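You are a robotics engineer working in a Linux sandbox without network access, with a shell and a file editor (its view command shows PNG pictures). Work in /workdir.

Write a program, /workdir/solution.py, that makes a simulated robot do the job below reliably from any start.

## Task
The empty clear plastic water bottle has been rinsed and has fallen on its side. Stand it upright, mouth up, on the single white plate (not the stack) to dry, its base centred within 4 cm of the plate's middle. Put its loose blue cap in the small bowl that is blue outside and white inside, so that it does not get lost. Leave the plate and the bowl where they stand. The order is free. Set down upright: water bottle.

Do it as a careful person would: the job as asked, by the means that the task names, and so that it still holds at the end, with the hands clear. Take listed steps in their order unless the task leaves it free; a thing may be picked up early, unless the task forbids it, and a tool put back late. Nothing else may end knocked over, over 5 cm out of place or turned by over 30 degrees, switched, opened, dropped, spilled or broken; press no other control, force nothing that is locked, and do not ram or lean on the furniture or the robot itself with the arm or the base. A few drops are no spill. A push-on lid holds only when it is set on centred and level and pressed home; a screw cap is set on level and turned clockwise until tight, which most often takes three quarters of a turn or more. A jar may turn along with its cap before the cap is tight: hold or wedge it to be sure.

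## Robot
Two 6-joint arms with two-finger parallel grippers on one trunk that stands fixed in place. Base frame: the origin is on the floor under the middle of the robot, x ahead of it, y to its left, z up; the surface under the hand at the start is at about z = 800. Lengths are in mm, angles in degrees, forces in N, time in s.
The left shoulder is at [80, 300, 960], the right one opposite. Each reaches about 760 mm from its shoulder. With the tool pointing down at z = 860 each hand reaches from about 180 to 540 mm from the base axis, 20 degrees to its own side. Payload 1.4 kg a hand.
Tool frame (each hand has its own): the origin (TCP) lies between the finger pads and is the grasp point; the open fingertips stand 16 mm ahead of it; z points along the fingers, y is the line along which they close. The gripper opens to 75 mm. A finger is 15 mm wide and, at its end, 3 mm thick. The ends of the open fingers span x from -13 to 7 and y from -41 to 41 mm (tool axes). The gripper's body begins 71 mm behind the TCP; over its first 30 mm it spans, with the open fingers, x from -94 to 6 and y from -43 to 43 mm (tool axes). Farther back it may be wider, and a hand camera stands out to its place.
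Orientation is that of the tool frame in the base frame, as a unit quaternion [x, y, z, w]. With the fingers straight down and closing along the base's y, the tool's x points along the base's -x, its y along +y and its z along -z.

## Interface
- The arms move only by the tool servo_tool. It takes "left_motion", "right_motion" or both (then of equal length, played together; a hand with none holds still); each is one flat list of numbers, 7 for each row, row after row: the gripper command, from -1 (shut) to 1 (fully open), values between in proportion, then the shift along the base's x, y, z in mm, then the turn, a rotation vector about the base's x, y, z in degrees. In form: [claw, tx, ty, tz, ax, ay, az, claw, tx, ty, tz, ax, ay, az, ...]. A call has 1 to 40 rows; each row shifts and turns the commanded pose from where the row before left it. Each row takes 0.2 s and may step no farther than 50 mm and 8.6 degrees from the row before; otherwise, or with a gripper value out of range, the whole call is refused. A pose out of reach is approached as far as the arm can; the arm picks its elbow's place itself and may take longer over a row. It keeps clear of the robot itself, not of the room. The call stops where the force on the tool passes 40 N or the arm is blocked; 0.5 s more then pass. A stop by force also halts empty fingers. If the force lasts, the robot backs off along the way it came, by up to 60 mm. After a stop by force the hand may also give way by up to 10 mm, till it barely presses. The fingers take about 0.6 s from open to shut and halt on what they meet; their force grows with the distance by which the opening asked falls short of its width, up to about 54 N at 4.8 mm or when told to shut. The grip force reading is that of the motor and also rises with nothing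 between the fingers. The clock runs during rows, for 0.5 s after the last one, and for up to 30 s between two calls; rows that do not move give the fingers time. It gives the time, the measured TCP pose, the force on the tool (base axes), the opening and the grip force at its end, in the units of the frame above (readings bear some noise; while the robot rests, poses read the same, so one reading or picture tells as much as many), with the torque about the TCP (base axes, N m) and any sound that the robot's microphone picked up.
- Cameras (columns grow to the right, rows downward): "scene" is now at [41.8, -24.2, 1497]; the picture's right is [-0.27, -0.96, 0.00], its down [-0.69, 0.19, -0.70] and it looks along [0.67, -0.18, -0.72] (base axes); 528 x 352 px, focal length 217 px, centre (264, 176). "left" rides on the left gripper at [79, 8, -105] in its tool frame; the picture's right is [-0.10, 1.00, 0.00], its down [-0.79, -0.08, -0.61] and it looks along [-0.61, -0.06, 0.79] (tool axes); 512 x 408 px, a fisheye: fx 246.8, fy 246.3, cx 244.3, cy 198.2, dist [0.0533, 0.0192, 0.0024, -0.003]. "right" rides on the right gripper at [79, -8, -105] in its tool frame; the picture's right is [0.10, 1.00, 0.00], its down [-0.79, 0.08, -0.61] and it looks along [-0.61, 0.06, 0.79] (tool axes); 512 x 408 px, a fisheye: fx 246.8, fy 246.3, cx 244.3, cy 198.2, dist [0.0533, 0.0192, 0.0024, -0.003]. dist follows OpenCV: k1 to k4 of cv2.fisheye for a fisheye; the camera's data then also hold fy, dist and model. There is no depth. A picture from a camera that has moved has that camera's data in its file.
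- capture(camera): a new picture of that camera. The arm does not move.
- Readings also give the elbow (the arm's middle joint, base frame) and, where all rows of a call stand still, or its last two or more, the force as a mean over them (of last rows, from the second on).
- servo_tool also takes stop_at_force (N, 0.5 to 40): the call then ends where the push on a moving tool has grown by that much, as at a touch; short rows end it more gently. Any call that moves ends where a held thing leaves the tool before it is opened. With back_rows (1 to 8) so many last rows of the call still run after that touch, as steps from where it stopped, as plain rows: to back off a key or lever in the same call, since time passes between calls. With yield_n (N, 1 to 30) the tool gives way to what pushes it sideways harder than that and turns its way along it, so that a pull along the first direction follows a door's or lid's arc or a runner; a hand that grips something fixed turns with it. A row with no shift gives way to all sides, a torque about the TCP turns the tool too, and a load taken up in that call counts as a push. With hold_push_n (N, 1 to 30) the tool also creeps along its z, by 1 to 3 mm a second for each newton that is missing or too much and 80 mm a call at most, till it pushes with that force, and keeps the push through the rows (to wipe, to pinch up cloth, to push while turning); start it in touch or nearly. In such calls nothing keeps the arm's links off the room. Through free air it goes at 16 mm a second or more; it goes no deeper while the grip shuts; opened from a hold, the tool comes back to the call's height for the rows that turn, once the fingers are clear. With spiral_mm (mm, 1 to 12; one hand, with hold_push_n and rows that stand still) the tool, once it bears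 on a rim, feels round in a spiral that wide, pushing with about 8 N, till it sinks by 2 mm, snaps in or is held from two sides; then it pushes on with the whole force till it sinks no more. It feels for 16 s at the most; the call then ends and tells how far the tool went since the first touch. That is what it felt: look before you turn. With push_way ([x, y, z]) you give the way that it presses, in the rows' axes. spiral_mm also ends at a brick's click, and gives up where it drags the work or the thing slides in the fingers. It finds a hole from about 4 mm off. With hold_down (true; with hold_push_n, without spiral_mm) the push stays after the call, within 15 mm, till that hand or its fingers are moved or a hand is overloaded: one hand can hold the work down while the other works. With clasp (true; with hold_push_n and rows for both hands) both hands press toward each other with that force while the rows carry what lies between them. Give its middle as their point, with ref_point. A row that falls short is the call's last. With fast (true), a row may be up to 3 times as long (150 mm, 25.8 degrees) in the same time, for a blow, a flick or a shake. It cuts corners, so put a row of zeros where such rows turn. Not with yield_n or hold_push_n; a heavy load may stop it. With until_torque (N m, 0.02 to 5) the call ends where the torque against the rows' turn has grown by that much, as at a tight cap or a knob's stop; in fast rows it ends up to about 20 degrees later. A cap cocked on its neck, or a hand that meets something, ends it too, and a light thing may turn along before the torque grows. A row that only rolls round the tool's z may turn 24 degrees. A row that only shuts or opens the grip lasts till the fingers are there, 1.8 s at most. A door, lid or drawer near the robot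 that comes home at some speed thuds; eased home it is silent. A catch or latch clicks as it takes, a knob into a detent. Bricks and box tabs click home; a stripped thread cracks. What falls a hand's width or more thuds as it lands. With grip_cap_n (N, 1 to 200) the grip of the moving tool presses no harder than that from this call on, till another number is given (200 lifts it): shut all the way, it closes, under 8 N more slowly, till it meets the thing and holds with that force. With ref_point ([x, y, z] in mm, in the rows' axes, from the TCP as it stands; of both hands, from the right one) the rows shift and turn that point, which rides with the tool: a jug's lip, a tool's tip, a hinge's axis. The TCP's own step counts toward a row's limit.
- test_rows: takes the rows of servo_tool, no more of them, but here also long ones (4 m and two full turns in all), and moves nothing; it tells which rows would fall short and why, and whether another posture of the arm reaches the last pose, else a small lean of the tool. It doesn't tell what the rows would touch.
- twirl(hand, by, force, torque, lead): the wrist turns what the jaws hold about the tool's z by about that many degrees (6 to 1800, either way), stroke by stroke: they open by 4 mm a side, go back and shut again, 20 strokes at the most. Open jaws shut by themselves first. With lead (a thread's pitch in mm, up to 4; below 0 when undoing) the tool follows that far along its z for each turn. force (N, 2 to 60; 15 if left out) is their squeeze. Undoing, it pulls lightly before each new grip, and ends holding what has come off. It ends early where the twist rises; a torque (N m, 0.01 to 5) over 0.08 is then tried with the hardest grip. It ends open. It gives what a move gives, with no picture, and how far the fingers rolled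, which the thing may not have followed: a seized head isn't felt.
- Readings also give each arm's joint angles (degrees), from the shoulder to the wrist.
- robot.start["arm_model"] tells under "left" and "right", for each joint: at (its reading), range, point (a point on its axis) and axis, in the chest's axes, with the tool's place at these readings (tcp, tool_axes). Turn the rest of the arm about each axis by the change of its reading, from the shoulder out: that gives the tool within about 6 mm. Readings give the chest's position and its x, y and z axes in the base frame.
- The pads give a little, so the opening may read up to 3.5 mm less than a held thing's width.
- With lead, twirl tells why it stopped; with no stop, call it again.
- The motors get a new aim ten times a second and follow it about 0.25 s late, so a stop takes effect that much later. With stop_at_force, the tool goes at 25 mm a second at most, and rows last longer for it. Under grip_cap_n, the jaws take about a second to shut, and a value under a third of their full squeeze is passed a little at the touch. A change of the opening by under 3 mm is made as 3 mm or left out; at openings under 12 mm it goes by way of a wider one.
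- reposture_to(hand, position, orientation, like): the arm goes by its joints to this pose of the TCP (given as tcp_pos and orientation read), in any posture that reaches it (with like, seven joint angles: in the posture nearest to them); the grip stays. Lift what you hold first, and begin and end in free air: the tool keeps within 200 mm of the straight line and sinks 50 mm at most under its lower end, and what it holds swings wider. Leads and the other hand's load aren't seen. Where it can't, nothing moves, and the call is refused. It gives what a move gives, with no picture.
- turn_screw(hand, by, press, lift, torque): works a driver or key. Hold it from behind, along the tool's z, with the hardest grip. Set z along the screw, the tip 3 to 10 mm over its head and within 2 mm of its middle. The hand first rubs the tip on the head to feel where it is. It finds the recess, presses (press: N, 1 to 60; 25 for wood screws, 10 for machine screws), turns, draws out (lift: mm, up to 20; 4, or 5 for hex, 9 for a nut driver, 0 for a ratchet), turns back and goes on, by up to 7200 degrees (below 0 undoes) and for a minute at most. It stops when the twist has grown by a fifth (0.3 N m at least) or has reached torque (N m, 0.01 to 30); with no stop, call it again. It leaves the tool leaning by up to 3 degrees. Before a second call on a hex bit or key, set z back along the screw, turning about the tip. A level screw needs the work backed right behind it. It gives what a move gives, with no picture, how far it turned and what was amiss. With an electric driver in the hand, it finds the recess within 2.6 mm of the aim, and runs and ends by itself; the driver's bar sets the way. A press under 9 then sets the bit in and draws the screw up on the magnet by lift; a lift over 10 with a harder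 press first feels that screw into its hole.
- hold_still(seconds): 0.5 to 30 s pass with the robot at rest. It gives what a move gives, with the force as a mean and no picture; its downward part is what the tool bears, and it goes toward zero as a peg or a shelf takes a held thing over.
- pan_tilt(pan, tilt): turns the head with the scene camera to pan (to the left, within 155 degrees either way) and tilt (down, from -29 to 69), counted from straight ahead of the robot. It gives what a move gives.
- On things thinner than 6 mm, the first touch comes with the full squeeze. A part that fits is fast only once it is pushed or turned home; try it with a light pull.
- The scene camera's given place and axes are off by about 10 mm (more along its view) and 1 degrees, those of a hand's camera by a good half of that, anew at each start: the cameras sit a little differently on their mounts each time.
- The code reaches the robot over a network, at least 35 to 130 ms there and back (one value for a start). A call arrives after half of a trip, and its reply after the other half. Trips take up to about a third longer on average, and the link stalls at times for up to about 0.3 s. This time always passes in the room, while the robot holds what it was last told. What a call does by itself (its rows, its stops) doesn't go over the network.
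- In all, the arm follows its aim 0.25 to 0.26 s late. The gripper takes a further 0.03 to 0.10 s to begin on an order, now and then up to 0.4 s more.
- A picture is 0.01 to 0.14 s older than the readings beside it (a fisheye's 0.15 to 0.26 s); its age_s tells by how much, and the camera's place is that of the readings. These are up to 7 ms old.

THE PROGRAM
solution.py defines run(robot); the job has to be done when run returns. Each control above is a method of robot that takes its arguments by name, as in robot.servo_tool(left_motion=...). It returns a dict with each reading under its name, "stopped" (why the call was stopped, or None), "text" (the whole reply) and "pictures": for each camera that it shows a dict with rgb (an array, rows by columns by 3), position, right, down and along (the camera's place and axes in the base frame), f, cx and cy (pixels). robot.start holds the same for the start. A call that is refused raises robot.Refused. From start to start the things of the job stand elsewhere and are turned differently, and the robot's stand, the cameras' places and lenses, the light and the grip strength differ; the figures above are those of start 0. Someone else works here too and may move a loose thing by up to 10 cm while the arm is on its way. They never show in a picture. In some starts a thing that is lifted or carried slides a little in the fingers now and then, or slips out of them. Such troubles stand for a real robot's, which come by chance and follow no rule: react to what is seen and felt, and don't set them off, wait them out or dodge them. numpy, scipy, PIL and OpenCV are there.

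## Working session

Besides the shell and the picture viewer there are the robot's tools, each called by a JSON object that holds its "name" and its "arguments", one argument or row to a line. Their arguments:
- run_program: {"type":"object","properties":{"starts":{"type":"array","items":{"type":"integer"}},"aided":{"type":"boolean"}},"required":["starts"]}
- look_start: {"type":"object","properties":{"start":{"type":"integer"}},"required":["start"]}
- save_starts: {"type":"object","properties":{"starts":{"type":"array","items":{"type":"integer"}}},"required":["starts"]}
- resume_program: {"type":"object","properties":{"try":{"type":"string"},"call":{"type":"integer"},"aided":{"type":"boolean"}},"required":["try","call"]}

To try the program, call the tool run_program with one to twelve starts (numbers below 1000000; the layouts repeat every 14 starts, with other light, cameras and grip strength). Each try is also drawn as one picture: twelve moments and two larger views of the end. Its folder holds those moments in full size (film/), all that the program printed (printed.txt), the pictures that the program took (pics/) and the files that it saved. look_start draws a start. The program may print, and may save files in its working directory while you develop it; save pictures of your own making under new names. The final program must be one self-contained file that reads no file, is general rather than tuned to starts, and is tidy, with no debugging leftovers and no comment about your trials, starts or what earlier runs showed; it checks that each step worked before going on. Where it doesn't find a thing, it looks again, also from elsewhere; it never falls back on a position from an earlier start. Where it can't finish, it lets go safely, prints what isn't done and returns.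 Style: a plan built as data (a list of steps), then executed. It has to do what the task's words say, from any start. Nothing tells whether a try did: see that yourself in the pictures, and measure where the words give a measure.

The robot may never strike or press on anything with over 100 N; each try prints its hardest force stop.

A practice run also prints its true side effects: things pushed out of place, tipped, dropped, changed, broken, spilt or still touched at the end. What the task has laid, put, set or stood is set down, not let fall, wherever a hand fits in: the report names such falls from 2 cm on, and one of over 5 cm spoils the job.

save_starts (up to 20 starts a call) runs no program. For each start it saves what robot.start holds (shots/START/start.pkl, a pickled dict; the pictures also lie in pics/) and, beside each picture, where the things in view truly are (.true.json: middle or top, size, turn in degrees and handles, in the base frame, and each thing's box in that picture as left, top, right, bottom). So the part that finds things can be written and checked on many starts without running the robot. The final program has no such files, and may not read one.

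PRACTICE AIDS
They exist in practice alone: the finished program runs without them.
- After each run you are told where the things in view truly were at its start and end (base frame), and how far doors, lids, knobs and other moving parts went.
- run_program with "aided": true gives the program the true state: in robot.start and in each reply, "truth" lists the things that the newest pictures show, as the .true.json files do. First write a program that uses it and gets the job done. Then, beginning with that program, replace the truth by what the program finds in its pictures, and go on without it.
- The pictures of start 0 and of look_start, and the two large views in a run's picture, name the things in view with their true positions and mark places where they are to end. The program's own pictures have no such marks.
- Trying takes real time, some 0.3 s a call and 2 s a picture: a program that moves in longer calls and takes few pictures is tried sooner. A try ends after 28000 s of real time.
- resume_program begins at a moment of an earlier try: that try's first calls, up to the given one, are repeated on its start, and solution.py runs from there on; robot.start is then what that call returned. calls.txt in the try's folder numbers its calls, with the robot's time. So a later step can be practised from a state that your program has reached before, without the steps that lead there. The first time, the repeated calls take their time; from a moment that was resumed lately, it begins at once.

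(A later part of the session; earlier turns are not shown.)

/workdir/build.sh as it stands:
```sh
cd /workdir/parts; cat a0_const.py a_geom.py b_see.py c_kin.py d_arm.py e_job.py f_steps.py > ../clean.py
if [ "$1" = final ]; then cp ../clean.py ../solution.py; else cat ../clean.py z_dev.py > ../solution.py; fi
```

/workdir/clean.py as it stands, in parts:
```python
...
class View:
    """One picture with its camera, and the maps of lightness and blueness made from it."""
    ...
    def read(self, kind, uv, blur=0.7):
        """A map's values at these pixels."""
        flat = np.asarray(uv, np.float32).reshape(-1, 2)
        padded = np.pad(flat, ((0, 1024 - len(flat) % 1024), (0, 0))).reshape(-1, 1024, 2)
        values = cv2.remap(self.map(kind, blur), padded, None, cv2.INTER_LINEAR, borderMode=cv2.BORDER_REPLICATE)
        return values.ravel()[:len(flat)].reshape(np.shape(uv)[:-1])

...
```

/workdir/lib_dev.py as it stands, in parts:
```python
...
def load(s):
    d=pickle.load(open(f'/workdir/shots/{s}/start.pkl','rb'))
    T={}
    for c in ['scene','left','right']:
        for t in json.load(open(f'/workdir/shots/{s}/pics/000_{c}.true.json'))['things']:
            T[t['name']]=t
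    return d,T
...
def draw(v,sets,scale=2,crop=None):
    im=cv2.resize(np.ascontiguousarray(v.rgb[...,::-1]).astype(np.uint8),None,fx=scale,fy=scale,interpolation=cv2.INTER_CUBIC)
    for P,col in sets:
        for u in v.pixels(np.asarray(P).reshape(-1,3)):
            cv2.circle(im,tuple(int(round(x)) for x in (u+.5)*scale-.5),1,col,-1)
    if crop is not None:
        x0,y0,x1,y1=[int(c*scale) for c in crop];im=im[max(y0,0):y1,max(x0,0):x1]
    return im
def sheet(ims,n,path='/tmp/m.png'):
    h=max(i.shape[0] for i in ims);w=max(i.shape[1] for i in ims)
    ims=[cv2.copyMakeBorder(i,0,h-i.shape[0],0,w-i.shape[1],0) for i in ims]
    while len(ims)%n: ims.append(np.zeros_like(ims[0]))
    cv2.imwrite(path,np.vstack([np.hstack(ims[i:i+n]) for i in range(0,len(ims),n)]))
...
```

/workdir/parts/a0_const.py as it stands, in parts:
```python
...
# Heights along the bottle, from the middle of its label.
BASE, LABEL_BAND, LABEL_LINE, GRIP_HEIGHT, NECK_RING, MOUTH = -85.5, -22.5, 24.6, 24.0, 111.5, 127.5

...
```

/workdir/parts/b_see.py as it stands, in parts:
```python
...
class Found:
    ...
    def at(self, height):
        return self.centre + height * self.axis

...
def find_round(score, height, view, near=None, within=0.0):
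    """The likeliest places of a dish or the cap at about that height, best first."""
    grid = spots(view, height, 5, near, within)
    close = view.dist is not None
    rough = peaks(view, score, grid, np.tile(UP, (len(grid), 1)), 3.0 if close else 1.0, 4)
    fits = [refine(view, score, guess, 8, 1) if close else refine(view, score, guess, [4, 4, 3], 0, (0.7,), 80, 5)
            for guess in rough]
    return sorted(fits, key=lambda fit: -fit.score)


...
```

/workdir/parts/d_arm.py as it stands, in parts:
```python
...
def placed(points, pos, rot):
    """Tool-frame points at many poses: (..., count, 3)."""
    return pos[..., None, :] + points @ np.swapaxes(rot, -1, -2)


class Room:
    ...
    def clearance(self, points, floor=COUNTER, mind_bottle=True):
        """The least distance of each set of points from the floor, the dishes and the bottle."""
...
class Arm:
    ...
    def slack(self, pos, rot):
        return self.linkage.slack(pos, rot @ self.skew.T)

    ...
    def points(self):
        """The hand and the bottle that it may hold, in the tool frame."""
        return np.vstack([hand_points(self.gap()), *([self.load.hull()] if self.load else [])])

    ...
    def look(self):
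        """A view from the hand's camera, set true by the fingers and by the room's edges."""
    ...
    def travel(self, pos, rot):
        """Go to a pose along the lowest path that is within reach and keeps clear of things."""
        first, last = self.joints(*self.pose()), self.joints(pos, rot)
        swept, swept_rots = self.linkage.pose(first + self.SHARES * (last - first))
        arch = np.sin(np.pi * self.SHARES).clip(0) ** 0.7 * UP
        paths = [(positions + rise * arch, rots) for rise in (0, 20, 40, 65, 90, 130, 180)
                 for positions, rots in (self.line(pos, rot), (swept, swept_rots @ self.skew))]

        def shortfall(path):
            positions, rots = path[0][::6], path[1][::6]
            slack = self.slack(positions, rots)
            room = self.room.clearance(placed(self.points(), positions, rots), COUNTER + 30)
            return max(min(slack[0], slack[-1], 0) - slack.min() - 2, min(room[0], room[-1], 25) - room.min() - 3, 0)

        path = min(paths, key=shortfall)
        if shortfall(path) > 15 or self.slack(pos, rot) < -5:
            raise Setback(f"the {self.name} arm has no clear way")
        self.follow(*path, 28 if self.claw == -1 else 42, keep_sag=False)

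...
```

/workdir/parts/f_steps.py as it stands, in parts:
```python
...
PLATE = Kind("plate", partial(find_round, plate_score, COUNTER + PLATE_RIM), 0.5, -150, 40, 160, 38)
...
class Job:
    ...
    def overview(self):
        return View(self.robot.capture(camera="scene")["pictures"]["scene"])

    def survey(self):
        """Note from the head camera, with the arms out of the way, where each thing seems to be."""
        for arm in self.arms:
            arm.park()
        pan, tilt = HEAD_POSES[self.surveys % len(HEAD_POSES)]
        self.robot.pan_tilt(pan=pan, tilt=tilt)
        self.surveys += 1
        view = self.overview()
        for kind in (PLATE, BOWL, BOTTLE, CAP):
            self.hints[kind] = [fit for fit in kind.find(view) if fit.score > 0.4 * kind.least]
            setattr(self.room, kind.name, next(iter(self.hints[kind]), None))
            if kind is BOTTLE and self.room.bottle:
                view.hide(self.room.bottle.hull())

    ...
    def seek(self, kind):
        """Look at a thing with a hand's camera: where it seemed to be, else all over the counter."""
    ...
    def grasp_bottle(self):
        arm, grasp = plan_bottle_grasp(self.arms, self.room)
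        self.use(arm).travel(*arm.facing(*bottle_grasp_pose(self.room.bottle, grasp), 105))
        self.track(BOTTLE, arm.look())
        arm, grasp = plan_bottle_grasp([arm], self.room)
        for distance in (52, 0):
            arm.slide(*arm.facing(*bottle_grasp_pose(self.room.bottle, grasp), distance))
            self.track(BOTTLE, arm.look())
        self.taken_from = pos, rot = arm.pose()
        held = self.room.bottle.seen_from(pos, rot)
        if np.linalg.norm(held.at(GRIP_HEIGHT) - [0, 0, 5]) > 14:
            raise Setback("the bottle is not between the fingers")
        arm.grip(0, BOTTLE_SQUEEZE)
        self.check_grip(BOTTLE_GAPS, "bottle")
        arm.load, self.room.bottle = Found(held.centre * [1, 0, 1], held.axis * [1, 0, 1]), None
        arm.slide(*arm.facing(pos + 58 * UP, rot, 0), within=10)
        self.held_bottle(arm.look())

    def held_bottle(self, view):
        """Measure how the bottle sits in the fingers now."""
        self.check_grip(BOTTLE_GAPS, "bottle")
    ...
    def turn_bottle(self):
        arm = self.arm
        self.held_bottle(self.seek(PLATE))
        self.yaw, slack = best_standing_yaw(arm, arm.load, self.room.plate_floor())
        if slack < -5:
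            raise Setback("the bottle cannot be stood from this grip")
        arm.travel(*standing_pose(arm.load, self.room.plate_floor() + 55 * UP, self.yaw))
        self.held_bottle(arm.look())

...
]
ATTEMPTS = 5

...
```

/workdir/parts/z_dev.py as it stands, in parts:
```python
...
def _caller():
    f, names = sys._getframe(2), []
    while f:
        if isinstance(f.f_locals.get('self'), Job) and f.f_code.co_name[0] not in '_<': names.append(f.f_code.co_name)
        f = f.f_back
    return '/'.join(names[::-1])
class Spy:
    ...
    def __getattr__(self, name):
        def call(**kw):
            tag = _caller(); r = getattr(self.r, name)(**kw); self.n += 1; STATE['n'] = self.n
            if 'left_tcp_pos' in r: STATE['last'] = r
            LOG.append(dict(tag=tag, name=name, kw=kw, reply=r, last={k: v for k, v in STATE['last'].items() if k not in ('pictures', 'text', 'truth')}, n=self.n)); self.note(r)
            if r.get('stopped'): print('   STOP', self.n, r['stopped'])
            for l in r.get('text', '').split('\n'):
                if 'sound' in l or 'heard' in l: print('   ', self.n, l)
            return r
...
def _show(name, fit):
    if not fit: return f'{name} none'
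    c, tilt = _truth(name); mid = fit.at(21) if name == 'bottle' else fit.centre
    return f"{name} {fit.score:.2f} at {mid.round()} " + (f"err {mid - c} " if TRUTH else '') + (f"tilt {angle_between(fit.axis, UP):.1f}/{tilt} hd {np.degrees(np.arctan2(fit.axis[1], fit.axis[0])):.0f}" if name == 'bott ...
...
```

{"name": "run_program", "arguments": {
  "starts": [3],
  "aided": true
}}

```text
start 3: the program ran to its end; ended at 664 s after 329 calls; force stops 0; side effects: rice bowl was pushed out of place; picture: runs/006_start3/film.png
truly, at the start (base frame, mm): water bottle middle [485.0, 132.0, 834.0], turned 176.0 degrees; side plate middle [434.0, -56.0, 810.0], turned -98.0 degrees; lid middle [400.0, -200.0, 806.0], turned -90.0 degrees; rice bowl middle [472.0, -295.0, 829.0], turned 179.0 degrees; sink stopper middle [480.0, 280.0, 813.0], turned 0.0 degrees; top left unit drawer middle [449.0, 605.0, 689.0], slid to 0.0 (shut 0.0, open 273.0); blue colander middle [751.0, -396.0, 860.0], turned -90.0 degrees; sesame oil bottle middle [716.0, 491.0, 870.0], turned -30.0 degrees; bottle cap middle [716.0, 491.0, 917.0], turned -30.0 degrees; vinegar bottle middle [771.0, 449.0, 880.0], turned -20.0 degrees; bottle cap middle [771.0, 449.0, 954.0], turned -20.0 degrees; chilli oil bottle middle [763.0, 506.0, 877.0], turned -50.0 degrees; bottle cap middle [763.0, 506.0, 930.0], turned -50.0 degrees; top right unit drawer middle [449.0, -675.0, 688.0], slid to 0.0 (shut 0.0, open 273.0); jar lid middle [738.0, 578.0, 902.0], turned -90.0 degrees; pepper jar middle [738.0, 578.0, 863.0], turned -90.0 degrees
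truly, at the end (base frame, mm): water bottle middle [492.0, 145.0, 832.0], turned 174.0 degrees; side plate middle [434.0, -56.0, 810.0], turned -98.0 degrees; lid middle [531.0, -280.0, 814.0], turned 131.0 degrees; rice bowl middle [532.0, -285.0, 829.0], turned 78.0 degrees; sink stopper middle [480.0, 280.0, 813.0], turned 0.0 degrees; top left unit drawer middle [449.0, 605.0, 689.0], slid to 0.0 (shut 0.0, open 273.0); bottle cap middle [716.0, 491.0, 917.0], turned -30.0 degrees; top right unit drawer middle [449.0, -675.0, 688.0], slid to 0.0 (shut 0.0, open 273.0); sesame oil bottle middle [716.0, 491.0, 870.0], turned -30.0 degrees; nail brush middle [630.0, -670.0, 817.0], turned -75.0 degrees; jar lid middle [738.0, 578.0, 902.0], turned -90.0 degrees; bottle cap middle [771.0, 449.0, 954.0], turned -20.0 degrees; bottle cap middle [763.0, 506.0, 930.0], turned -50.0 degrees; blue colander middle [751.0, -396.0, 860.0], turned -90.0 degrees
truly, parts that move: top left unit drawer slides from 0 (shut) to 273 (open) mm: 0 at the start, 0 to 0 on the way, 0 at the end; top right unit drawer slides from 0 (shut) to 273 (open) mm: 0 at the start, 0 to 0 on the way, 0 at the end; right sink cupboard door turns from 0 (shut) to 108 (open) degrees: 0 at the start, 0 to 0 on the way, 0 at the end; left sink cupboard door turns from 0 (shut) to 108 (open) degrees: 0 at the start, 0 to 0 on the way, 0 at the end; tap spout turns from -35 (shut) to 35 (open) degrees: 0 at the start, 0 to 0 on the way, 0 at the end; tap lever turns from 0 (shut) to 28 (open) degrees: 0 at the start, 0 to 0 on the way, 0 at the end
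. 996.] err [1.  0.2 0.9] 0.4deg slack 28 lean 38 gap 60.7
300   look turn_bottle/seek/view_of skew [ 1.9  2.3 -2.1]
     sight plate none
301 t599 left travel [508. 134. 996.] err [-0.1  1.3 -1.3] 0.6deg slack 44 lean 38 gap 60.7
302   look turn_bottle/seek/view_of skew [ 1.8  0.3 -1.1]
     sight plate none
303 t604 left travel [ 382. -209.  988.] err [0.5 1.8 0.5] 0.4deg slack 8 lean 42 gap 60.7
304   look turn_bottle/seek/view_of skew [ 0.8  1.7 -1.7]
     sight plate none
305 t607 left travel [ 490. -178. 1001.] err [0.2 0.8 3.2] 0.3deg slack 10 lean 52 gap 60.7
306   look turn_bottle/seek/view_of skew [ 0.9  0.9 -0.8]
     sight plate 0.89 at [ 589. -429.  773.] err [ 155.2 -372.8  -45.9] 
307 t611 left travel [ 390. -310.  931.] err [1.7 1.2 1.6] 0.6deg slack 3 lean 63 gap 60.7
308   look turn_bottle/seek/view_of skew [-1.1  0.9 -1.2]
     sight plate 0.53 at [ 717. -340.  830.] err [ 283.4 -284.3   11.2] 
   !! truth moved rice bowl [520.0, -286.0, 829.0] [532.0, -285.0, 829.0]
309 t616 left travel [ 621. -118.  965.] err [-1.2  0.7 -0.6] 0.4deg slack 11 lean 69 gap 60.7
310   look turn_bottle/seek/view_of skew [ 1.5  0.7 -1.7]
     sight plate none
311 t623 left travel [341. 300. 996.] err [0.1 0.6 1.6] 0.3deg slack 16 lean 38 gap 60.7
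312   look turn_bottle/seek/view_of skew [ 1.3  0.3 -1.5]
     sight plate none
313 t626 left travel [501. 300. 996.] err [-0.7  0.  -1. ] 0.6deg slack 43 lean 38 gap 60.7
314   look turn_bottle/seek/view_of skew [ 1.2  0.4 -1.7]
     sight plate none
315 t634 left travel [ 360. -316.  973.] err [0.6 2.  0.5] 0.3deg slack 11 lean 60 gap 60.7
316   look turn_bottle/seek/view_of skew [-1.8 -3.   5.1]
     sight plate none
317 t639 left travel [ 393. -342.  947.] err [1.3 1.8 2.3] 0.5deg slack 8 lean 73 gap 60.7
318   look turn_bottle/seek/view_of skew [-0.1  1.3 -0.2]
     sight plate none
Setback while trying to stand the bottle on the plate: the plate is not to be seen
319 t647 left travel [495. 136. 895.] err [-1.3 -0.3 -2.2] 0.3deg slack 13 lean 19 gap 60.7
322 t651 left slide [495. 136. 850.] err [-0.6  1.3 -0.7] 0.8deg slack 22 lean 19 gap 60.7
325 touched [995.1, 973.9, 973.9, 949.0, 949.0, 892.8, 854.6, 845.8, 849.3, 849.0, 847.5, 848.2]
326 grip 75.0 -> 74.8 0.1
327 t658 left slide [479. 120. 914.] err [-0.2  0.7  1.2] 0.2deg slack 8 lean 18 gap 74.8
328 grip 75.0 -> 74.8 0.1
329 t664 left travel [ 330.  435. 1000.] err [-0.4  0.1  0.9] 0.4deg slack 15 lean 15 gap 74.8
Not done: stand the bottle on the plate
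```

```bash
cd /workdir; head -150 runs/006_start3/printed.txt
```

```text
1 t2 left travel [ 330.  435. 1000.] err [-0.8  0.  -1.1] 0.2deg slack 13 lean 15 gap 75.0
2 t5 right travel [ 330. -435. 1000.] err [-2.2 -0.6 -1.5] 0.4deg slack 13 lean 15 gap 75.0
     hint plate 0.66 at [435. -52. 819.] err [ 0.9  4.4 -0.3]  | plate 0.27 at [694.  48. 820.] err [260.4 103.9   1.4]  | plate 0.25 at [670. -98. 818.] err [235.7 -41.6  -1.1] 
     hint bowl 0.89 at [ 477. -289.  857.] err [5.1 6.3 0.2]  | bowl 0.88 at [ 475. -289.  860.] err [3.1 6.4 3.1]  | bowl 0.29 at [724. -71. 861.] err [251.5 223.9   4.1] 
     hint bottle 0.85 at [489. 137. 828.] err [ 3.8  4.5 -6.3] tilt 94.2/91 hd -89 | bottle 0.75 at [485. 135. 833.] err [-0.   2.6 -0.9] tilt 98.2/91 hd -84 | bottle 0.74 at [484. 134. 835.] err [-1.4  2.1  1.1] tilt 98.5/91 hd -84
     hint cap 0.81 at [ 404. -195.  806.] err [ 4.1  5.  -0.1]  | cap 0.42 at [ 441. -293.  806.] err [ 40.5 -93.1  -0.4]  | cap 0.42 at [ 464. -258.  804.] err [ 64.1 -57.5  -2.2] 
5 t11 right travel [ 458. -289.  955.] err [-1.9  0.9 -0.3] 0.3deg slack 11 lean 10 gap 75.0
6   look cap_is_in_bowl/seek/view_of skew [0.3 1.1 1.8]
     sight bowl 0.59 at [ 475. -294.  856.] err [ 3.4  1.2 -1. ] 
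7 t14 right travel [ 382. -202.  939.] err [ 0.2  0.6 -1.9] 0.4deg slack 21 lean 10 gap 75.0
8   look find_cap/seek/view_of skew [-0.1  1.8  1.2]
     sight cap 0.76 at [ 402. -196.  802.] err [ 1.8  4.4 -3.7] 
     sight plate 0.85 at [433. -53. 821.] err [-0.7  3.   1.9] 
9 grip 54.0 -> 53.9 0.0
10 t18 right travel [ 375. -216.  878.] err [0.6 0.  0.2] 0.4deg slack 37 lean 22 gap 53.9
11   look grasp_cap skew [-0.2  0.9  1.1]
     track cap 0.61 at [ 403. -197.  808.] err [2.6 3.3 1.8] 
12 t20 right slide [ 390. -206.  841.] err [-1.2 -1.  -0.1] 0.6deg slack 37 lean 22 gap 53.9
13   look grasp_cap skew [-0.3  0.9  1.4]
     track cap 0.62 at [ 403. -194.  807.] err [2.6 5.8 0.8] 
14 t22 right slide [ 396. -199.  819.] err [-0.9  0.4 -0.4] 0.4deg slack 37 lean 22 gap 53.9
15   look grasp_cap skew [-0.4  0.7  1.4]
     track cap 0.60 at [ 402. -194.  807.] err [2.4 6.3 0.7] 
16 grip 0 -> 30.8 13.3
17 t28 right slide [ 396. -198.  884.] err [-2.  -1.3 -2.4] 0.8deg slack 44 lean 22 gap 30.8
18 t31 right travel [ 456. -294.  954.] err [-0.8 -0.4 -1. ] 0.6deg slack 12 lean 10 gap 30.8
19   look lower_cap/seek/view_of skew [0.1 0.9 1.7]
     sight bowl 0.56 at [ 475. -296.  856.] err [ 3.4 -1.4 -0.5] 
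20 t34 right slide [ 468. -296.  884.] err [ 1.1  0.  -1.6] 0.5deg slack 39 lean 18 gap 30.8
21   look lower_cap skew [-0.6  1.5  0.1]
     track bowl 0.65 at [ 476. -295.  859.] err [ 3.8 -0.4  1.8] 
23 t37 right slide [ 468. -295.  831.] err [-1.1 -0.5 -1.1] 0.4deg slack 50 lean 18 gap 30.8
24 grip 39.0 -> 38.7 0.0
25 t41 right slide [ 467. -296.  904.] err [-0.4  0.  -1.9] 0.3deg slack 35 lean 18 gap 38.7
26 grip 75.0 -> 74.8 0.1
27 t44 right travel [ 457. -296.  957.] err [-2.5 -0.3 -1.4] 0.2deg slack 13 lean 10 gap 74.8
28   look cap_is_in_bowl/seek/view_of skew [0.3 0.7 2.2]
     sight bowl 0.63 at [ 476. -295.  857.] err [ 3.9 -0.2  0.3] 
29 t47 right travel [ 330. -435. 1000.] err [ 0.2  0.2 -0.3] 0.3deg slack 14 lean 15 gap 74.8
30 t51 left travel [362.  15. 987.] err [-3.   1.  -2.5] 0.4deg slack 45 lean 38 gap 75.0
31   look bottle_is_on_plate/seek/view_of skew [ 0.6  1.4 -2.1]
     sight plate 0.82 at [433. -58. 824.] err [-1.2 -1.8  4.6] 
32 t54 left travel [447. 171. 993.] err [-1.3 -0.3 -2.6] 0.3deg slack 11 lean 15 gap 75.0
33   look find_bottle/seek/view_of skew [ 0.4  0.5 -2. ]
     sight bottle 0.60 at [488. 131. 832.] err [ 3.3 -1.  -1.5] tilt 90.3/91 hd -91
34 t60 left travel [467. 106. 938.] err [ 0.7  0.7 -2.7] 0.4deg slack 3 lean 16 gap 75.0
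35   look grasp_bottle skew [ 0.   0.6 -2.7]
     track bottle 0.81 at [489. 126. 836.] err [ 3.8 -6.3  2. ] tilt 90.7/91 hd -90
38 t64 left slide [479. 110. 891.] err [ 1.2 -0.7 -0.2] 0.3deg slack 8 lean 16 gap 75.0
39   look grasp_bottle skew [ 0.   0.7 -2.5]
     track bottle 0.82 at [489. 127. 836.] err [ 3.8 -4.8  1.8] tilt 90.8/91 hd -90
42 t69 left slide [488. 123. 841.] err [-1.6  1.1 -0.2] 0.5deg slack 19 lean 16 gap 75.0
43   look grasp_bottle skew [ 1.   0.4 -2. ]
     track bottle 0.66 at [487. 125. 836.] err [ 2.  -6.7  1.6] tilt 90.8/91 hd -92
44 grip 0 -> 60.3 6.6
45 t74 left slide [486. 124. 898.] err [-1.5  1.3 -5.8] 0.7deg slack 7 lean 15 gap 60.3
46   look grasp_bottle skew [ 0.7  0.1 -2.1]
     held bottle 0.50 at [485. 127. 886.] err [ 1.5 -6.5  0.6] tilt 90.7/91 hd -92 grip [-3.5 -0.5  6.4] slant [ -1.4 -12.2]
47 t80 left travel [362.  10. 990.] err [-0.3  1.2 -2.3] 0.7deg slack 44 lean 38 gap 60.3
48   look turn_bottle/seek/view_of skew [ 0.1  0.5 -1.5]
     sight plate none
49 t84 left travel [603.  84. 986.] err [ 0.2 -0.7  0. ] 0.2deg slack 6 lean 38 gap 60.3
50   look turn_bottle/seek/view_of skew [ 1.   1.  -1.6]
     sight plate none
51 t87 left travel [577. -37. 973.] err [0.1 0.7 4.2] 0.4deg slack 11 lean 44 gap 60.3
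52   look turn_bottle/seek/view_of skew [ 0.3  1.  -1.7]
     sight plate none
53 t91 left travel [372. -29. 996.] err [ 1.3  0.1 -3. ] 0.6deg slack 43 lean 38 gap 60.3
54   look turn_bottle/seek/view_of skew [-1.2 -1.  -0.6]
     sight plate none
55 t95 left travel [521. -41. 996.] err [-1.1 -1.7  0.7] 0.3deg slack 3 lean 38 gap 60.3
56   look turn_bottle/seek/view_of skew [ 0.2 -0.5 -0.5]
     sight plate none
57 t99 left travel [353. 146. 996.] err [-0.3 -0.7 -0.1] 0.5deg slack 29 lean 38 gap 60.3
58   look turn_bottle/seek/view_of skew [ 1.5  1.6 -1.6]
     sight plate none
59 t102 left travel [508. 134. 996.] err [-0.9 -0.2 -2.3] 0.4deg slack 42 lean 38 gap 60.3
60   look turn_bottle/seek/view_of skew [ 1.6  0.5 -1.1]
     sight plate none
61 t108 left travel [ 382. -209.  988.] err [-0.8  1.2 -0.6] 0.2deg slack 9 lean 42 gap 60.3
62   look turn_bottle/seek/view_of skew [ 0.1  0.8 -1.4]
     sight plate none
63 t110 left travel [ 490. -178. 1001.] err [-1.3  0.8 -1.1] 0.4deg slack 5 lean 52 gap 60.3
64   look turn_bottle/seek/view_of skew [ 0.3  0.8 -1. ]
     sight plate 0.88 at [ 514. -444.  774.] err [  80.4 -388.4  -45.3] 
65 t114 left travel [ 328. -316.  942.] err [ 1.7  0.5 -1.3] 0.3deg slack 14 lean 60 gap 60.3
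66   look turn_bottle/seek/view_of skew [ 0.1  1.2 -0.6]
     sight plate 0.64 at [ 629. -336.  829.] err [ 194.7 -279.5   10.2] 
67 t120 left travel [ 569. -158.  964.] err [ 0.1 -0.8 -3. ] 0.6deg slack 11 lean 63 gap 60.3
68   look turn_bottle/seek/view_of skew [-0.4 -0.  -1.5]
     sight plate none
69 t126 left travel [341. 300. 996.] err [-0.9 -0.4 -1.5] 0.3deg slack 17 lean 38 gap 60.3
70   look turn_bottle/seek/view_of skew [ 1.8  0.3 -1.1]
     sight plate none
71 t130 left travel [501. 300. 996.] err [-0.8 -1.  -1.8] 0.7deg slack 42 lean 38 gap 60.3
72   look turn_bottle/seek/view_of skew [ 1.9  0.7 -1.6]
     sight plate none
73 t138 left travel [ 296. -354.  956.] err [1.2 1.1 0.2] 0.6deg slack 5 lean 66 gap 60.3
74   look turn_bottle/seek/view_of skew [-0.3  0.6 -0. ]
     sight plate none
75 t141 left travel [ 393. -342.  947.] err [-2.3  1.  -7.2] 1.4deg slack 7 lean 73 gap 60.3
76   look turn_bottle/seek/view_of skew [0.9 1.2 0.5]
     sight plate 0.51 at [ 715. -372.  836.] err [ 281.  -316.2   17. ] 
   !! truth moved rice bowl [472.0, -295.0, 829.0] [501.0, -284.0, 829.0]
77 t146 left travel [ 621. -144.  959.] err [ 0.3 -1.4 -0.2] 0.3deg slack 11 lean 71 gap 59.8
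78   look turn_bottle/seek/view_of skew [ 1.1  0.6 -1.6]
     sight plate none
Setback while trying to stand the bottle on the plate: the plate is not to be seen
79 t153 left travel [486. 124. 895.] err [ 0.2 -1.3 -1.7] 0.4deg slack 8 lean 15 gap 59.8
81 t156 left slide [486. 124. 850.] err [1.6 0.2 1.5] 0.6deg slack 16 lean 15 gap 59.6
88 touched [958.5, 958.5, 893.7, 855.0, 851.9, 850.4, 848.4, 844.9, 841.4, 841.3, 841.2, 841.5]
89 grip 73.7 -> 73.9 0.2
91 t169 left slide [478. 110. 909.] err [ 1.1 -0.8  0.6] 0.6deg slack 5 lean 17 gap 73.9
92 grip 75.0 -> 73.9 0.1
93 t175 left travel [ 330.  435. 1000.] err [-0.5 -1.9 -0.4] 0.2deg slack 14 lean 15 gap 73.9
     hint plate 0.66 at [435. -50. 819.] err [1. 6. 0.]  | plate 0.30 at [695.  59. 821.] err [261.  114.6   1.8]  | plate 0.27 at [667. -94. 817.] err [232.9 -38.3  -2.4] 
     hint bowl 0.90 at [ 506. -274.  857.] err [ 4.6  9.7 -0.2]  | bowl 0.90 at [ 499. -270.  866.] err [-1.8 14.1  9.1]  | bowl 0.26 at [721. -65. 860.] err [220.3 218.6   2.6] 
     hint bottle 0.65 at [494. 147. 831.] err [ 0.7  4.  -1.2] tilt 94.3/92 hd -89 | bottle 0.58 at [492. 146. 834.] err [-0.9  3.4  1.6] tilt 98.5/92 hd -81 | bottle 0.56 at [488. 145. 840.] err [-5.2  2.3  7.6] tilt 99.9/92 hd -80
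     hint cap 0.67 at [ 515. -279.  803.] err [ 17.8   1.5 -10.7]  | cap 0.55 at [ 493. -268.  807.] err [-3.7 12.9 -7.4]  | cap 0.39 at [ 470. -291.  806.] err [-26.5 -10.3  -8.3] 
96 t182 left travel [363.  17. 985.] err [-0.6  1.2  0.2] 0.3deg slack 46 lean 38 gap 73.9
97   look bottle_is_on_plate/seek/view_of skew [ 0.4  0.8 -1.8]
     sight plate 0.81 at [435. -60. 823.] err [ 1.  -4.1  4.3] 
98 t186 left travel [451. 181. 997.] err [-0.8  0.2  0.7] 0.4deg slack 9 lean 15 gap 73.9
99   look find_bottle/seek/view_of skew [ 2.   2.1 -1.5]
     sight bottle 0.59 at [490. 139. 830.] err [-3.  -3.6 -1.8] tilt 91.2/92 hd -92
100 t191 left travel [473. 114. 936.] err [-0.2  0.1 -0.8] 0.3deg slack 4 lean 15 gap 73.9
101   look grasp_bottle skew [ 2.3 -0.1 -2. ]
     track bottle 0.80 at [493. 136. 832.] err [-0.1 -7.5  0.4] tilt 91.7/92 hd -91
103 t195 left slide [483. 119. 887.] err [ 0.   0.  -0.7] 0.2deg slack 13 lean 17 gap 73.9
104   look grasp_bottle skew [ 0.8  0.8 -2.6]
     track bottle 0.81 at [496. 136. 834.] err [ 2.7 -6.7  1.8] tilt 92.3/92 hd -91
107 t200 left slide [495. 132. 838.] err [-1.2  0.1 -0.2] 0.3deg slack 19 lean 17 gap 73.9
108   look grasp_bottle skew [ 0.9  1.8 -3.2]
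     track bottle 0.67 at [496. 137. 834.] err [ 2.9 -6.2  1.9] tilt 92.4/92 hd -89
109 grip 0 -> 60.1 7.5
110 t205 left slide [494. 132. 896.] err [-0.1  1.3 -5.1] 0.6deg slack 8 lean 18 gap 60.1
111   look grasp_bottle skew [ 0.4  0.1 -1.8]
     held bottle 0.50 at [494. 138. 885.] err [ 1.4 -5.1  1.8] tilt 91.4/92 hd -93 grip [-0.2 -0.4  6.6] slant [ -1.1 -12.7]
112 t210 left travel [364.   8. 989.] err [-0.   0.5 -2.1] 0.7deg slack 44 lean 38 gap 60.1
113   look turn_bottle/seek/view_of skew [ 1.   1.9 -2.2]
     sight plate none
114 t214 left travel [603.  94. 987.] err [-0.7 -1.  -0.7] 0.2deg slack 15 lean 38 gap 60.1
115   look turn_bottle/seek/view_of skew [ 1.4  0.6 -1.1]
     sight plate none
116 t217 left travel [574. -34. 972.] err [-0.4  2.   0.4] 0.2deg slack 14 lean 44 gap 60.1
117   look turn_bottle/seek/view_of skew [-0.1  0.1 -1.2]
     sight plate none
118 t221 left travel [372. -29. 996.] err [ 1.9 -0.3 -2.1] 0.2deg slack 41 lean 38 gap 60.1
119   look turn_bottle/seek/view_of skew [-0.   0.6 -1.4]
     sight plate none
```

```bash
cd /workdir; cat >> lib_dev.py <<'E'
def loadlog(run): return pickle.load(open(f'/workdir/runs/{run}/log.pkl','rb'))
def entry(L,n): return [e for e in L if e.get('n')==n][0]
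def viewof(e):
    from clean import View
    v=View(list(e['reply']['pictures'].values())[0])
    if 'view' in e: v.pos,v.axes,v.hidden=e['view'][0],e['view'][1],e['view'][2].copy()
    return v
def truthof(e): return {t['name']:t for t in e['reply'].get('truth') or []}
def show(run,ns,n=3,scale=1.0):
    L=loadlog(run);ims=[]
    for k in ns:
        e=entry(L,k);im=draw(viewof(e),[],scale);cv2.putText(im,f"{k} {e['tag'][:30]}",(5,20),0,0.6,(0,255,255),2);ims.append(im)
    sheet(ims,n)
E
python -c "
from lib_dev import *
show('006_start3',[6,8,15,19,21,28,31,33,43,46,48,64],4,0.95)"
```

```text
(no output)
```

View /tmp/m.png

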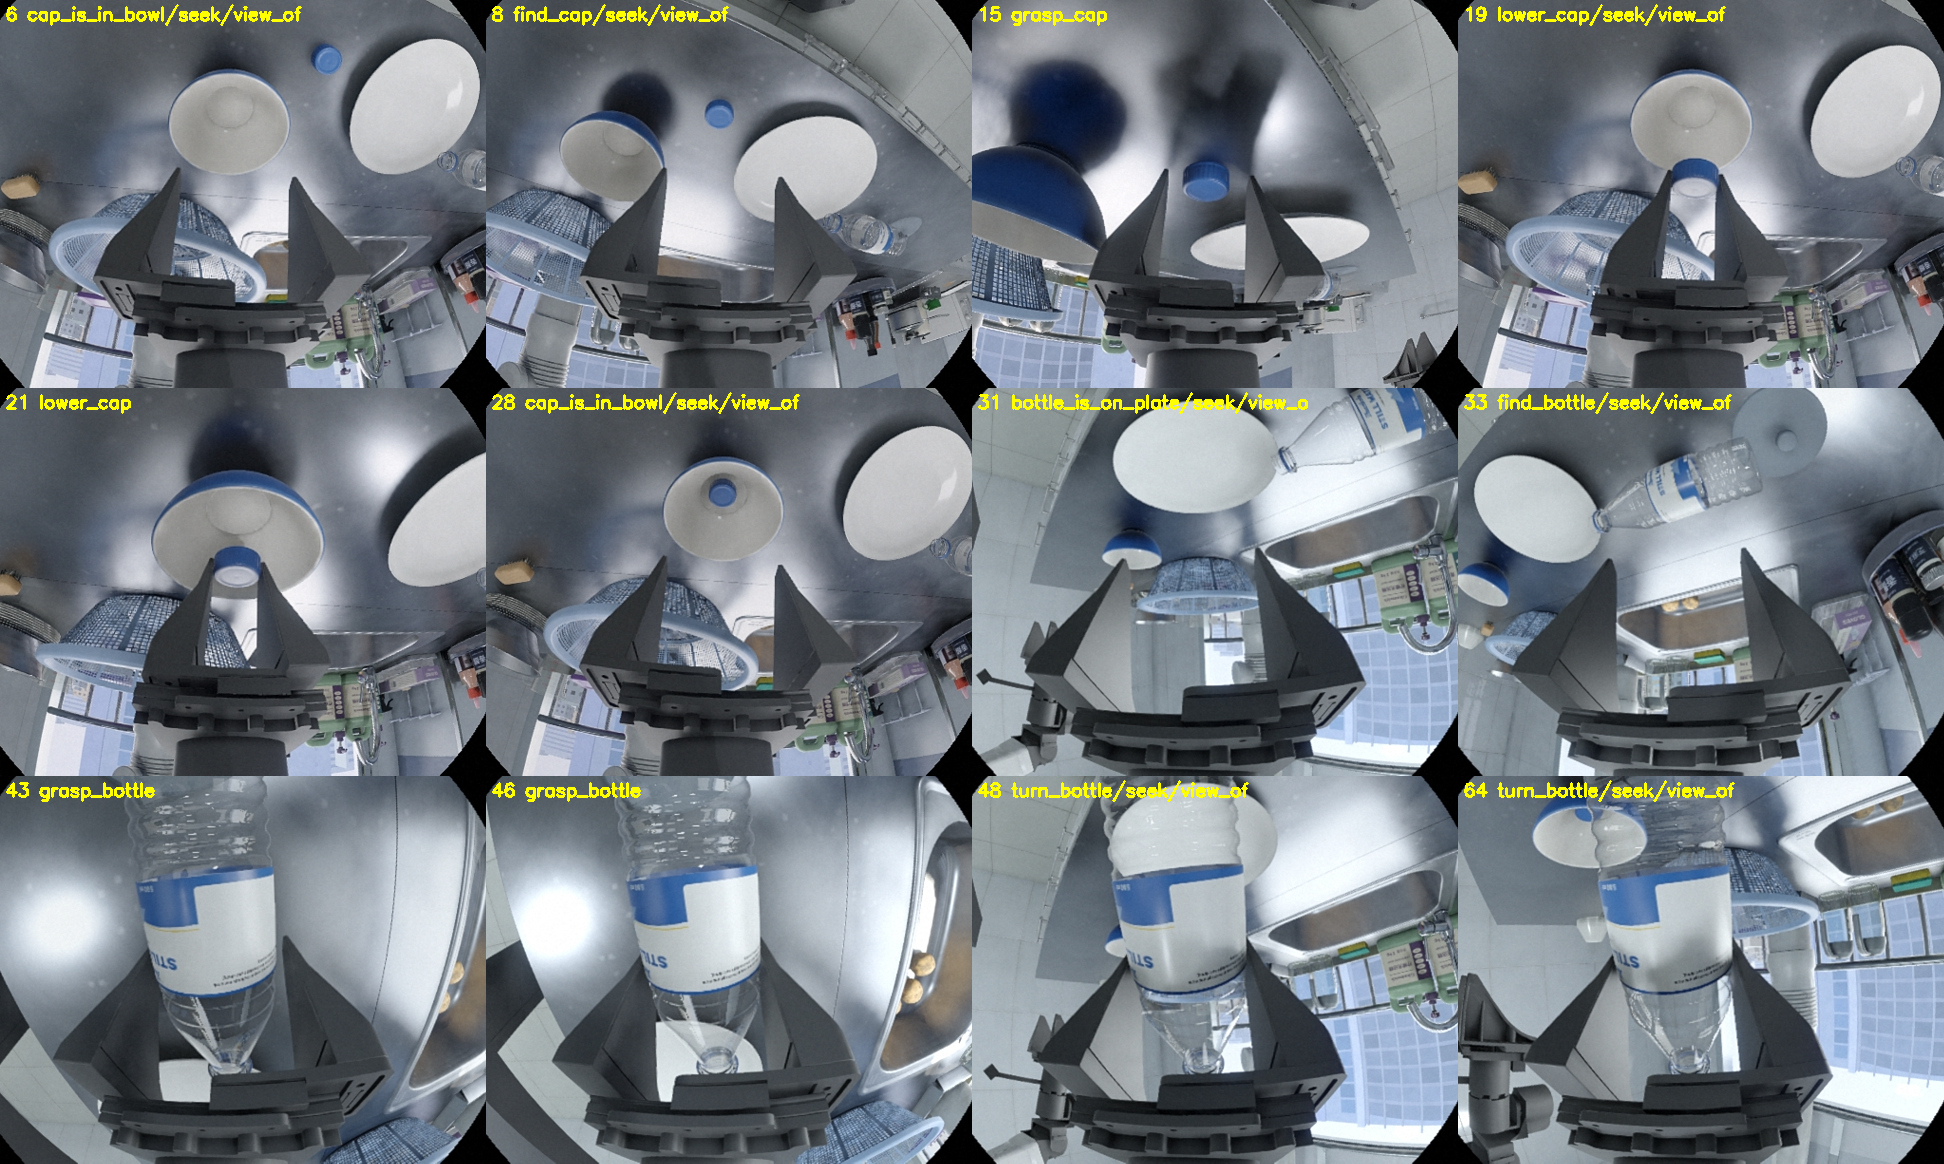

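```bash
cd /workdir; python - <<'E'
p='/workdir/parts/f_steps.py';s=open(p).read()
s=s.replace('''        self.held_bottle(self.seek(PLATE))
''','''        self.overview()
''').replace('''        self.held_bottle(arm.look())

    def lower_bottle''','''        self.held_bottle(arm.look())
        self.overview()

    def lower_bottle''')
open(p,'w').write(s)
p='/workdir/parts/b_see.py';s=open(p).read()
s=s.replace('''            for guess in rough]
    return sorted(fits, key=lambda fit: -fit.score)''','''            for guess in rough]
    return sorted((fit for fit in fits if abs(fit.centre[2] - height) < 20), key=lambda fit: -fit.score)''')
open(p,'w').write(s)
p='/workdir/parts/d_arm.py';s=open(p).read()
s=s.replace('''        if shortfall(path) > 15 or self.slack(pos, rot) < -5:''','''        if shortfall(path) > 15 or self.slack(pos, rot) < -5 or self.room.clearance(placed(self.points(), pos, rot)) < 5:''')
open(p,'w').write(s)
p='/workdir/parts/z_dev.py';s=open(p).read()
s=s.replace("tag = _caller(); r =","assert self.n < 220, 'too long'\n            tag = _caller(); r =")
open(p,'w').write(s)
p='/workdir/parts/a0_const.py';s=open(p).read()
s=s.replace("-85.5, -22.5, 24.6, 24.0, 111.5, 127.5","-89.0, -22.5, 24.6, 22.0, 111.5, 124.0")
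open(p,'w').write(s)
p='/workdir/parts/z_dev.py';s=open(p).read()
s=s.replace("fit.at(21)","fit.at((BASE + MOUTH) / 2)")
open(p,'w').write(s)
E
sed -i 's/^ATTEMPTS = 5/ATTEMPTS = 2/' parts/f_steps.py; sh build.sh
```

```text
(no output)
```

{"name": "run_program", "arguments": {
  "starts": [3],
  "aided": true
}}

```text
start 3: the program ran to its end; ended at 161 s after 96 calls; force stops 0; side effects: none; picture: runs/007_start3/film.png
truly, at the start (base frame, mm): water bottle middle [485.0, 132.0, 834.0], turned 176.0 degrees; side plate middle [434.0, -56.0, 810.0], turned -98.0 degrees; lid middle [400.0, -200.0, 806.0], turned -90.0 degrees; rice bowl middle [472.0, -295.0, 829.0], turned 179.0 degrees; sink stopper middle [480.0, 280.0, 813.0], turned 0.0 degrees; top left unit drawer middle [449.0, 605.0, 689.0], slid to 0.0 (shut 0.0, open 273.0); blue colander middle [751.0, -396.0, 860.0], turned -90.0 degrees; sesame oil bottle middle [716.0, 491.0, 870.0], turned -30.0 degrees; bottle cap middle [716.0, 491.0, 917.0], turned -30.0 degrees; vinegar bottle middle [771.0, 449.0, 880.0], turned -20.0 degrees; bottle cap middle [771.0, 449.0, 954.0], turned -20.0 degrees; chilli oil bottle middle [763.0, 506.0, 877.0], turned -50.0 degrees; bottle cap middle [763.0, 506.0, 930.0], turned -50.0 degrees; top right unit drawer middle [449.0, -675.0, 688.0], slid to 0.0 (shut 0.0, open 273.0); jar lid middle [738.0, 578.0, 902.0], turned -90.0 degrees; pepper jar middle [738.0, 578.0, 863.0], turned -90.0 degrees
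truly, at the end (base frame, mm): water bottle middle [432.0, -53.0, 913.0], turned -68.0 degrees; side plate middle [434.0, -56.0, 810.0], turned -98.0 degrees; lid middle [473.0, -293.0, 814.0], turned -127.0 degrees; rice bowl middle [472.0, -295.0, 829.0], turned 179.0 degrees; sink stopper middle [480.0, 280.0, 813.0], turned 0.0 degrees; top left unit drawer middle [449.0, 605.0, 689.0], slid to 0.0 (shut 0.0, open 273.0); bottle cap middle [716.0, 491.0, 917.0], turned -30.0 degrees; top right unit drawer middle [449.0, -675.0, 688.0], slid to 0.0 (shut 0.0, open 273.0); sesame oil bottle middle [716.0, 491.0, 870.0], turned -30.0 degrees; nail brush middle [630.0, -670.0, 817.0], turned -75.0 degrees; jar lid middle [738.0, 578.0, 902.0], turned -90.0 degrees; bottle cap middle [771.0, 449.0, 954.0], turned -20.0 degrees; bottle cap middle [763.0, 506.0, 930.0], turned -50.0 degrees; blue colander middle [751.0, -396.0, 860.0], turned -90.0 degrees
truly, parts that move: top left unit drawer slides from 0 (shut) to 273 (open) mm: 0 at the start, 0 to 0 on the way, 0 at the end; top right unit drawer slides from 0 (shut) to 273 (open) mm: 0 at the start, 0 to 0 on the way, 0 at the end; right sink cupboard door turns from 0 (shut) to 108 (open) degrees: 0 at the start, 0 to 0 on the way, 0 at the end; left sink cupboard door turns from 0 (shut) to 108 (open) degrees: 0 at the start, 0 to 0 on the way, 0 at the end
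ttle_is_on_plate/seek/view_of skew [ 0.3  1.  -1.9]
     sight plate 0.82 at [435. -58. 824.] err [ 0.6 -2.   5.1] 
64 t113 left travel [449. 172. 993.] err [-1.1 -0.9 -0.4] 0.4deg slack 10 lean 15 gap 74.8
65   look find_bottle/seek/view_of skew [ 0.9  0.2 -1.7]
     sight bottle 0.59 at [492. 132. 833.] err [ 4.1  1.3 -0.8] tilt 90.1/91 hd -89
66 t119 left travel [469. 106. 939.] err [ 0.6  0.8 -0.3] 0.6deg slack 5 lean 17 gap 74.8
67   look grasp_bottle skew [ 0.9 -0.7 -1.2]
     track bottle 0.81 at [490. 126. 835.] err [ 2.2 -5.1  1.2] tilt 89.5/91 hd -90
68 t121 left slide [481. 110. 890.] err [-0.4 -1.4 -0.3] 0.6deg slack 8 lean 15 gap 74.8
69   look grasp_bottle skew [ 0.9 -0.4 -1.3]
     track bottle 0.83 at [491. 129. 835.] err [ 3.1 -2.   1.2] tilt 90.0/91 hd -89
72 t126 left slide [490. 123. 840.] err [-0.2 -0.9 -2.7] 0.5deg slack 19 lean 16 gap 74.8
73   look grasp_bottle skew [ 1.3 -1.  -0.3]
     track bottle 0.65 at [491. 128. 836.] err [ 2.7 -2.8  1.7] tilt 89.7/91 hd -91
74 grip 0 -> 59.8 8.3
75 t131 left slide [490. 122. 895.] err [-1.3  1.5 -2.4] 0.4deg slack 7 lean 15 gap 59.6
76   look grasp_bottle skew [ 0.1 -0.1 -1.8]
     held bottle 0.47 at [488. 128. 889.] err [ 1.4 -3.7  1. ] tilt 89.0/91 hd -90 grip [-1.  -1.   3.5] slant [ -0.7 -13.5]
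78 t138 left travel [433. -55. 972.] err [ 0.3  1.9 -2.7] 0.8deg slack 35 lean 76 gap 59.6
79   look turn_bottle skew [ 0.3  0.8 -0.9]
     held bottle 0.35 at [436. -57. 964.] err [ 2.1 -6.2  5.2] tilt 1.5/4 hd -69 grip [-1.  -1.   5.4] slant [ -0.1 -13.7]
81 t141 left slide [431. -53. 937.] err [-0.3  0.6 -0.4] 0.1deg slack 32 lean 76 gap 59.6
83   look lower_bottle skew [ 1.8  0.6 -0.3]
     held bottle 0.38 at [433. -57. 932.] err [ 0.9 -6.5  4.7] tilt 1.0/3 hd -139 grip [-0.4 -1.9  4.6] slant [ -1.  -13.6]
90 touched [969.1, 969.1, 936.9, 936.9, 936.9, 932.5, 929.5, 925.9, 923.1, 922.6, 922.3, 922.8]
91   look lower_bottle skew [ 1.3  1.3 -1.1]
     held bottle 0.39 at [436. -61. 918.] err [ 1.6 -6.6  5.2] tilt 1.6/1 hd 134 grip [-1.1 -1.2  5. ] slant [ -0.6 -14.2]
92 grip 75.0 -> 74.8 0.1
93 t153 left slide [383.  -6. 935.] err [-0.9  0.9 -3.1] 0.7deg slack 15 lean 76 gap 74.8
94 t155 left travel [363.  10. 990.] err [-0.6  1.2 -1.5] 0.2deg slack 46 lean 38 gap 74.8
95   look bottle_is_on_plate/seek/view_of skew [ 0.1  0.8 -1.6]
     sight plate 0.66 at [436. -59. 824.] err [ 2.2 -2.9  4.9] 
96 t160 left travel [ 330.  435. 1000.] err [-0.2  0.  -0.2] 0.6deg slack 14 lean 15 gap 74.8
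Done.
```

```bash
cd /workdir; sed -n 38,72p runs/007_start3/printed.txt; python -c "
from lib_dev import *
show('007_start3',[46,76,77,79,80,83,91,95],4,0.95)"
```

```text
     sight bowl 0.58 at [ 475. -294.  857.] err [3.1 0.8 0.3] 
29 t45 right travel [ 330. -435. 1000.] err [-0.6  0.  -0.3] 0.4deg slack 15 lean 15 gap 74.8
30 t49 left travel [362.  15. 987.] err [-1.5  1.1 -2.7] 0.4deg slack 45 lean 38 gap 75.0
31   look bottle_is_on_plate/seek/view_of skew [-0.  -2.3  1.1]
     sight plate 0.82 at [442. -63. 830.] err [ 8.3 -7.5 11.3] 
32 t53 left travel [ 443.  170. 1000.] err [-0.7  0.6 -0.7] 0.2deg slack 3 lean 15 gap 75.0
33   look find_bottle/seek/view_of skew [-2.3 -2.8 -3. ]
     sight bottle 0.59 at [501. 140. 835.] err [15.6  7.9  0.6] tilt 91.7/91 hd -89
34 t58 left travel [470. 111. 937.] err [-0.1  1.8  0.9] 0.3deg slack 2 lean 21 gap 75.0
35   look grasp_bottle skew [-0.6  0.3 -2.4]
     track bottle 0.82 at [490. 129. 836.] err [ 4.7 -3.4  2.3] tilt 90.4/91 hd -91
37 t62 left slide [480. 112. 891.] err [-0.2  0.2  0.5] 0.2deg slack 8 lean 16 gap 75.0
38   look grasp_bottle skew [ 0.5  0.1 -1.8]
     track bottle 0.83 at [489. 130. 836.] err [ 3.7 -1.8  1.7] tilt 90.5/91 hd -91
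39 t64 left slide [488. 125. 840.] err [-0.  -0.2  1.2] 0.4deg slack 20 lean 16 gap 75.0
40   look grasp_bottle skew [ 0.7  1.3 -3. ]
     track bottle 0.66 at [488. 130. 835.] err [ 2.8 -2.3  0.9] tilt 91.3/91 hd -90
41 grip 0 -> 59.8 8.0
42 t70 left slide [488. 124. 900.] err [-1.5  1.1 -4.9] 0.7deg slack 9 lean 17 gap 59.8
43   look grasp_bottle skew [ 1.  -0.1 -1.5]
     held bottle 0.48 at [487. 130. 888.] err [ 2.1 -2.3  0.8] tilt 90.0/91 hd -92 grip [-1.8 -0.4  6.8] slant [ -1.1 -12.1]
45 t77 left travel [437. -58. 972.] err [-0.2  1.  -2.3] 0.9deg slack 36 lean 78 gap 59.8
46   look turn_bottle skew [ 0.3  0.9 -0.8]
  46 held_bottle raised the bottle has shifted in the fingers
Setback while trying to stand the bottle on the plate: the bottle has shifted in the fingers
47 t84 left travel [488. 124. 897.] err [-1.4  0.3 -1.1] 0.4deg slack 8 lean 17 gap 59.8
48 t86 left slide [488. 124. 852.] err [ 1.1 -0.5  2.1] 0.4deg slack 17 lean 17 gap 59.8
54 touched [894.8, 894.8, 969.3, 969.3, 895.6, 853.8, 848.8, 845.2, 841.5, 840.5, 840.3, 840.7]
55 grip 75.0 -> 74.8 0.0
57 t97 left slide [477. 108. 908.] err [-0.4 -0.2 -0.1] 0.3deg slack 5 lean 17 gap 74.8
58 grip 75.0 -> 74.8 0.2
59 t103 left travel [ 330.  435. 1000.] err [-0.9  0.6 -2.4] 0.3deg slack 14 lean 15 gap 74.8
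     hint plate 0.66 at [435. -50. 819.] err [1.5 6.4 0.3]  | plate 0.29 at [ 671. -112.  822.] err [236.7 -56.    3. ]  | plate 0.28 at [710.  47. 817.] err [275.5 102.5  -1.5] 
     hint bowl 0.89 at [ 477. -286.  857.] err [5.2 9.3 0.5]  | bowl 0.88 at [ 473. -283.  863.] err [ 0.5 11.9  5.6]  | bowl 0.25 at [723. -64. 858.] err [251.4 231.5   1.3] 
     hint bottle 0.75 at [491. 140. 828.] err [ 3.5  9.3 -6. ] tilt 92.6/91 hd -88 | bottle 0.74 at [487. 139. 834.] err [-0.7  8.  -0.2] tilt 92.4/91 hd -88 | bottle 0.73 at [484. 138. 838.] err [-3.5  7.1  4. ] tilt 92.5/91 hd -88
```

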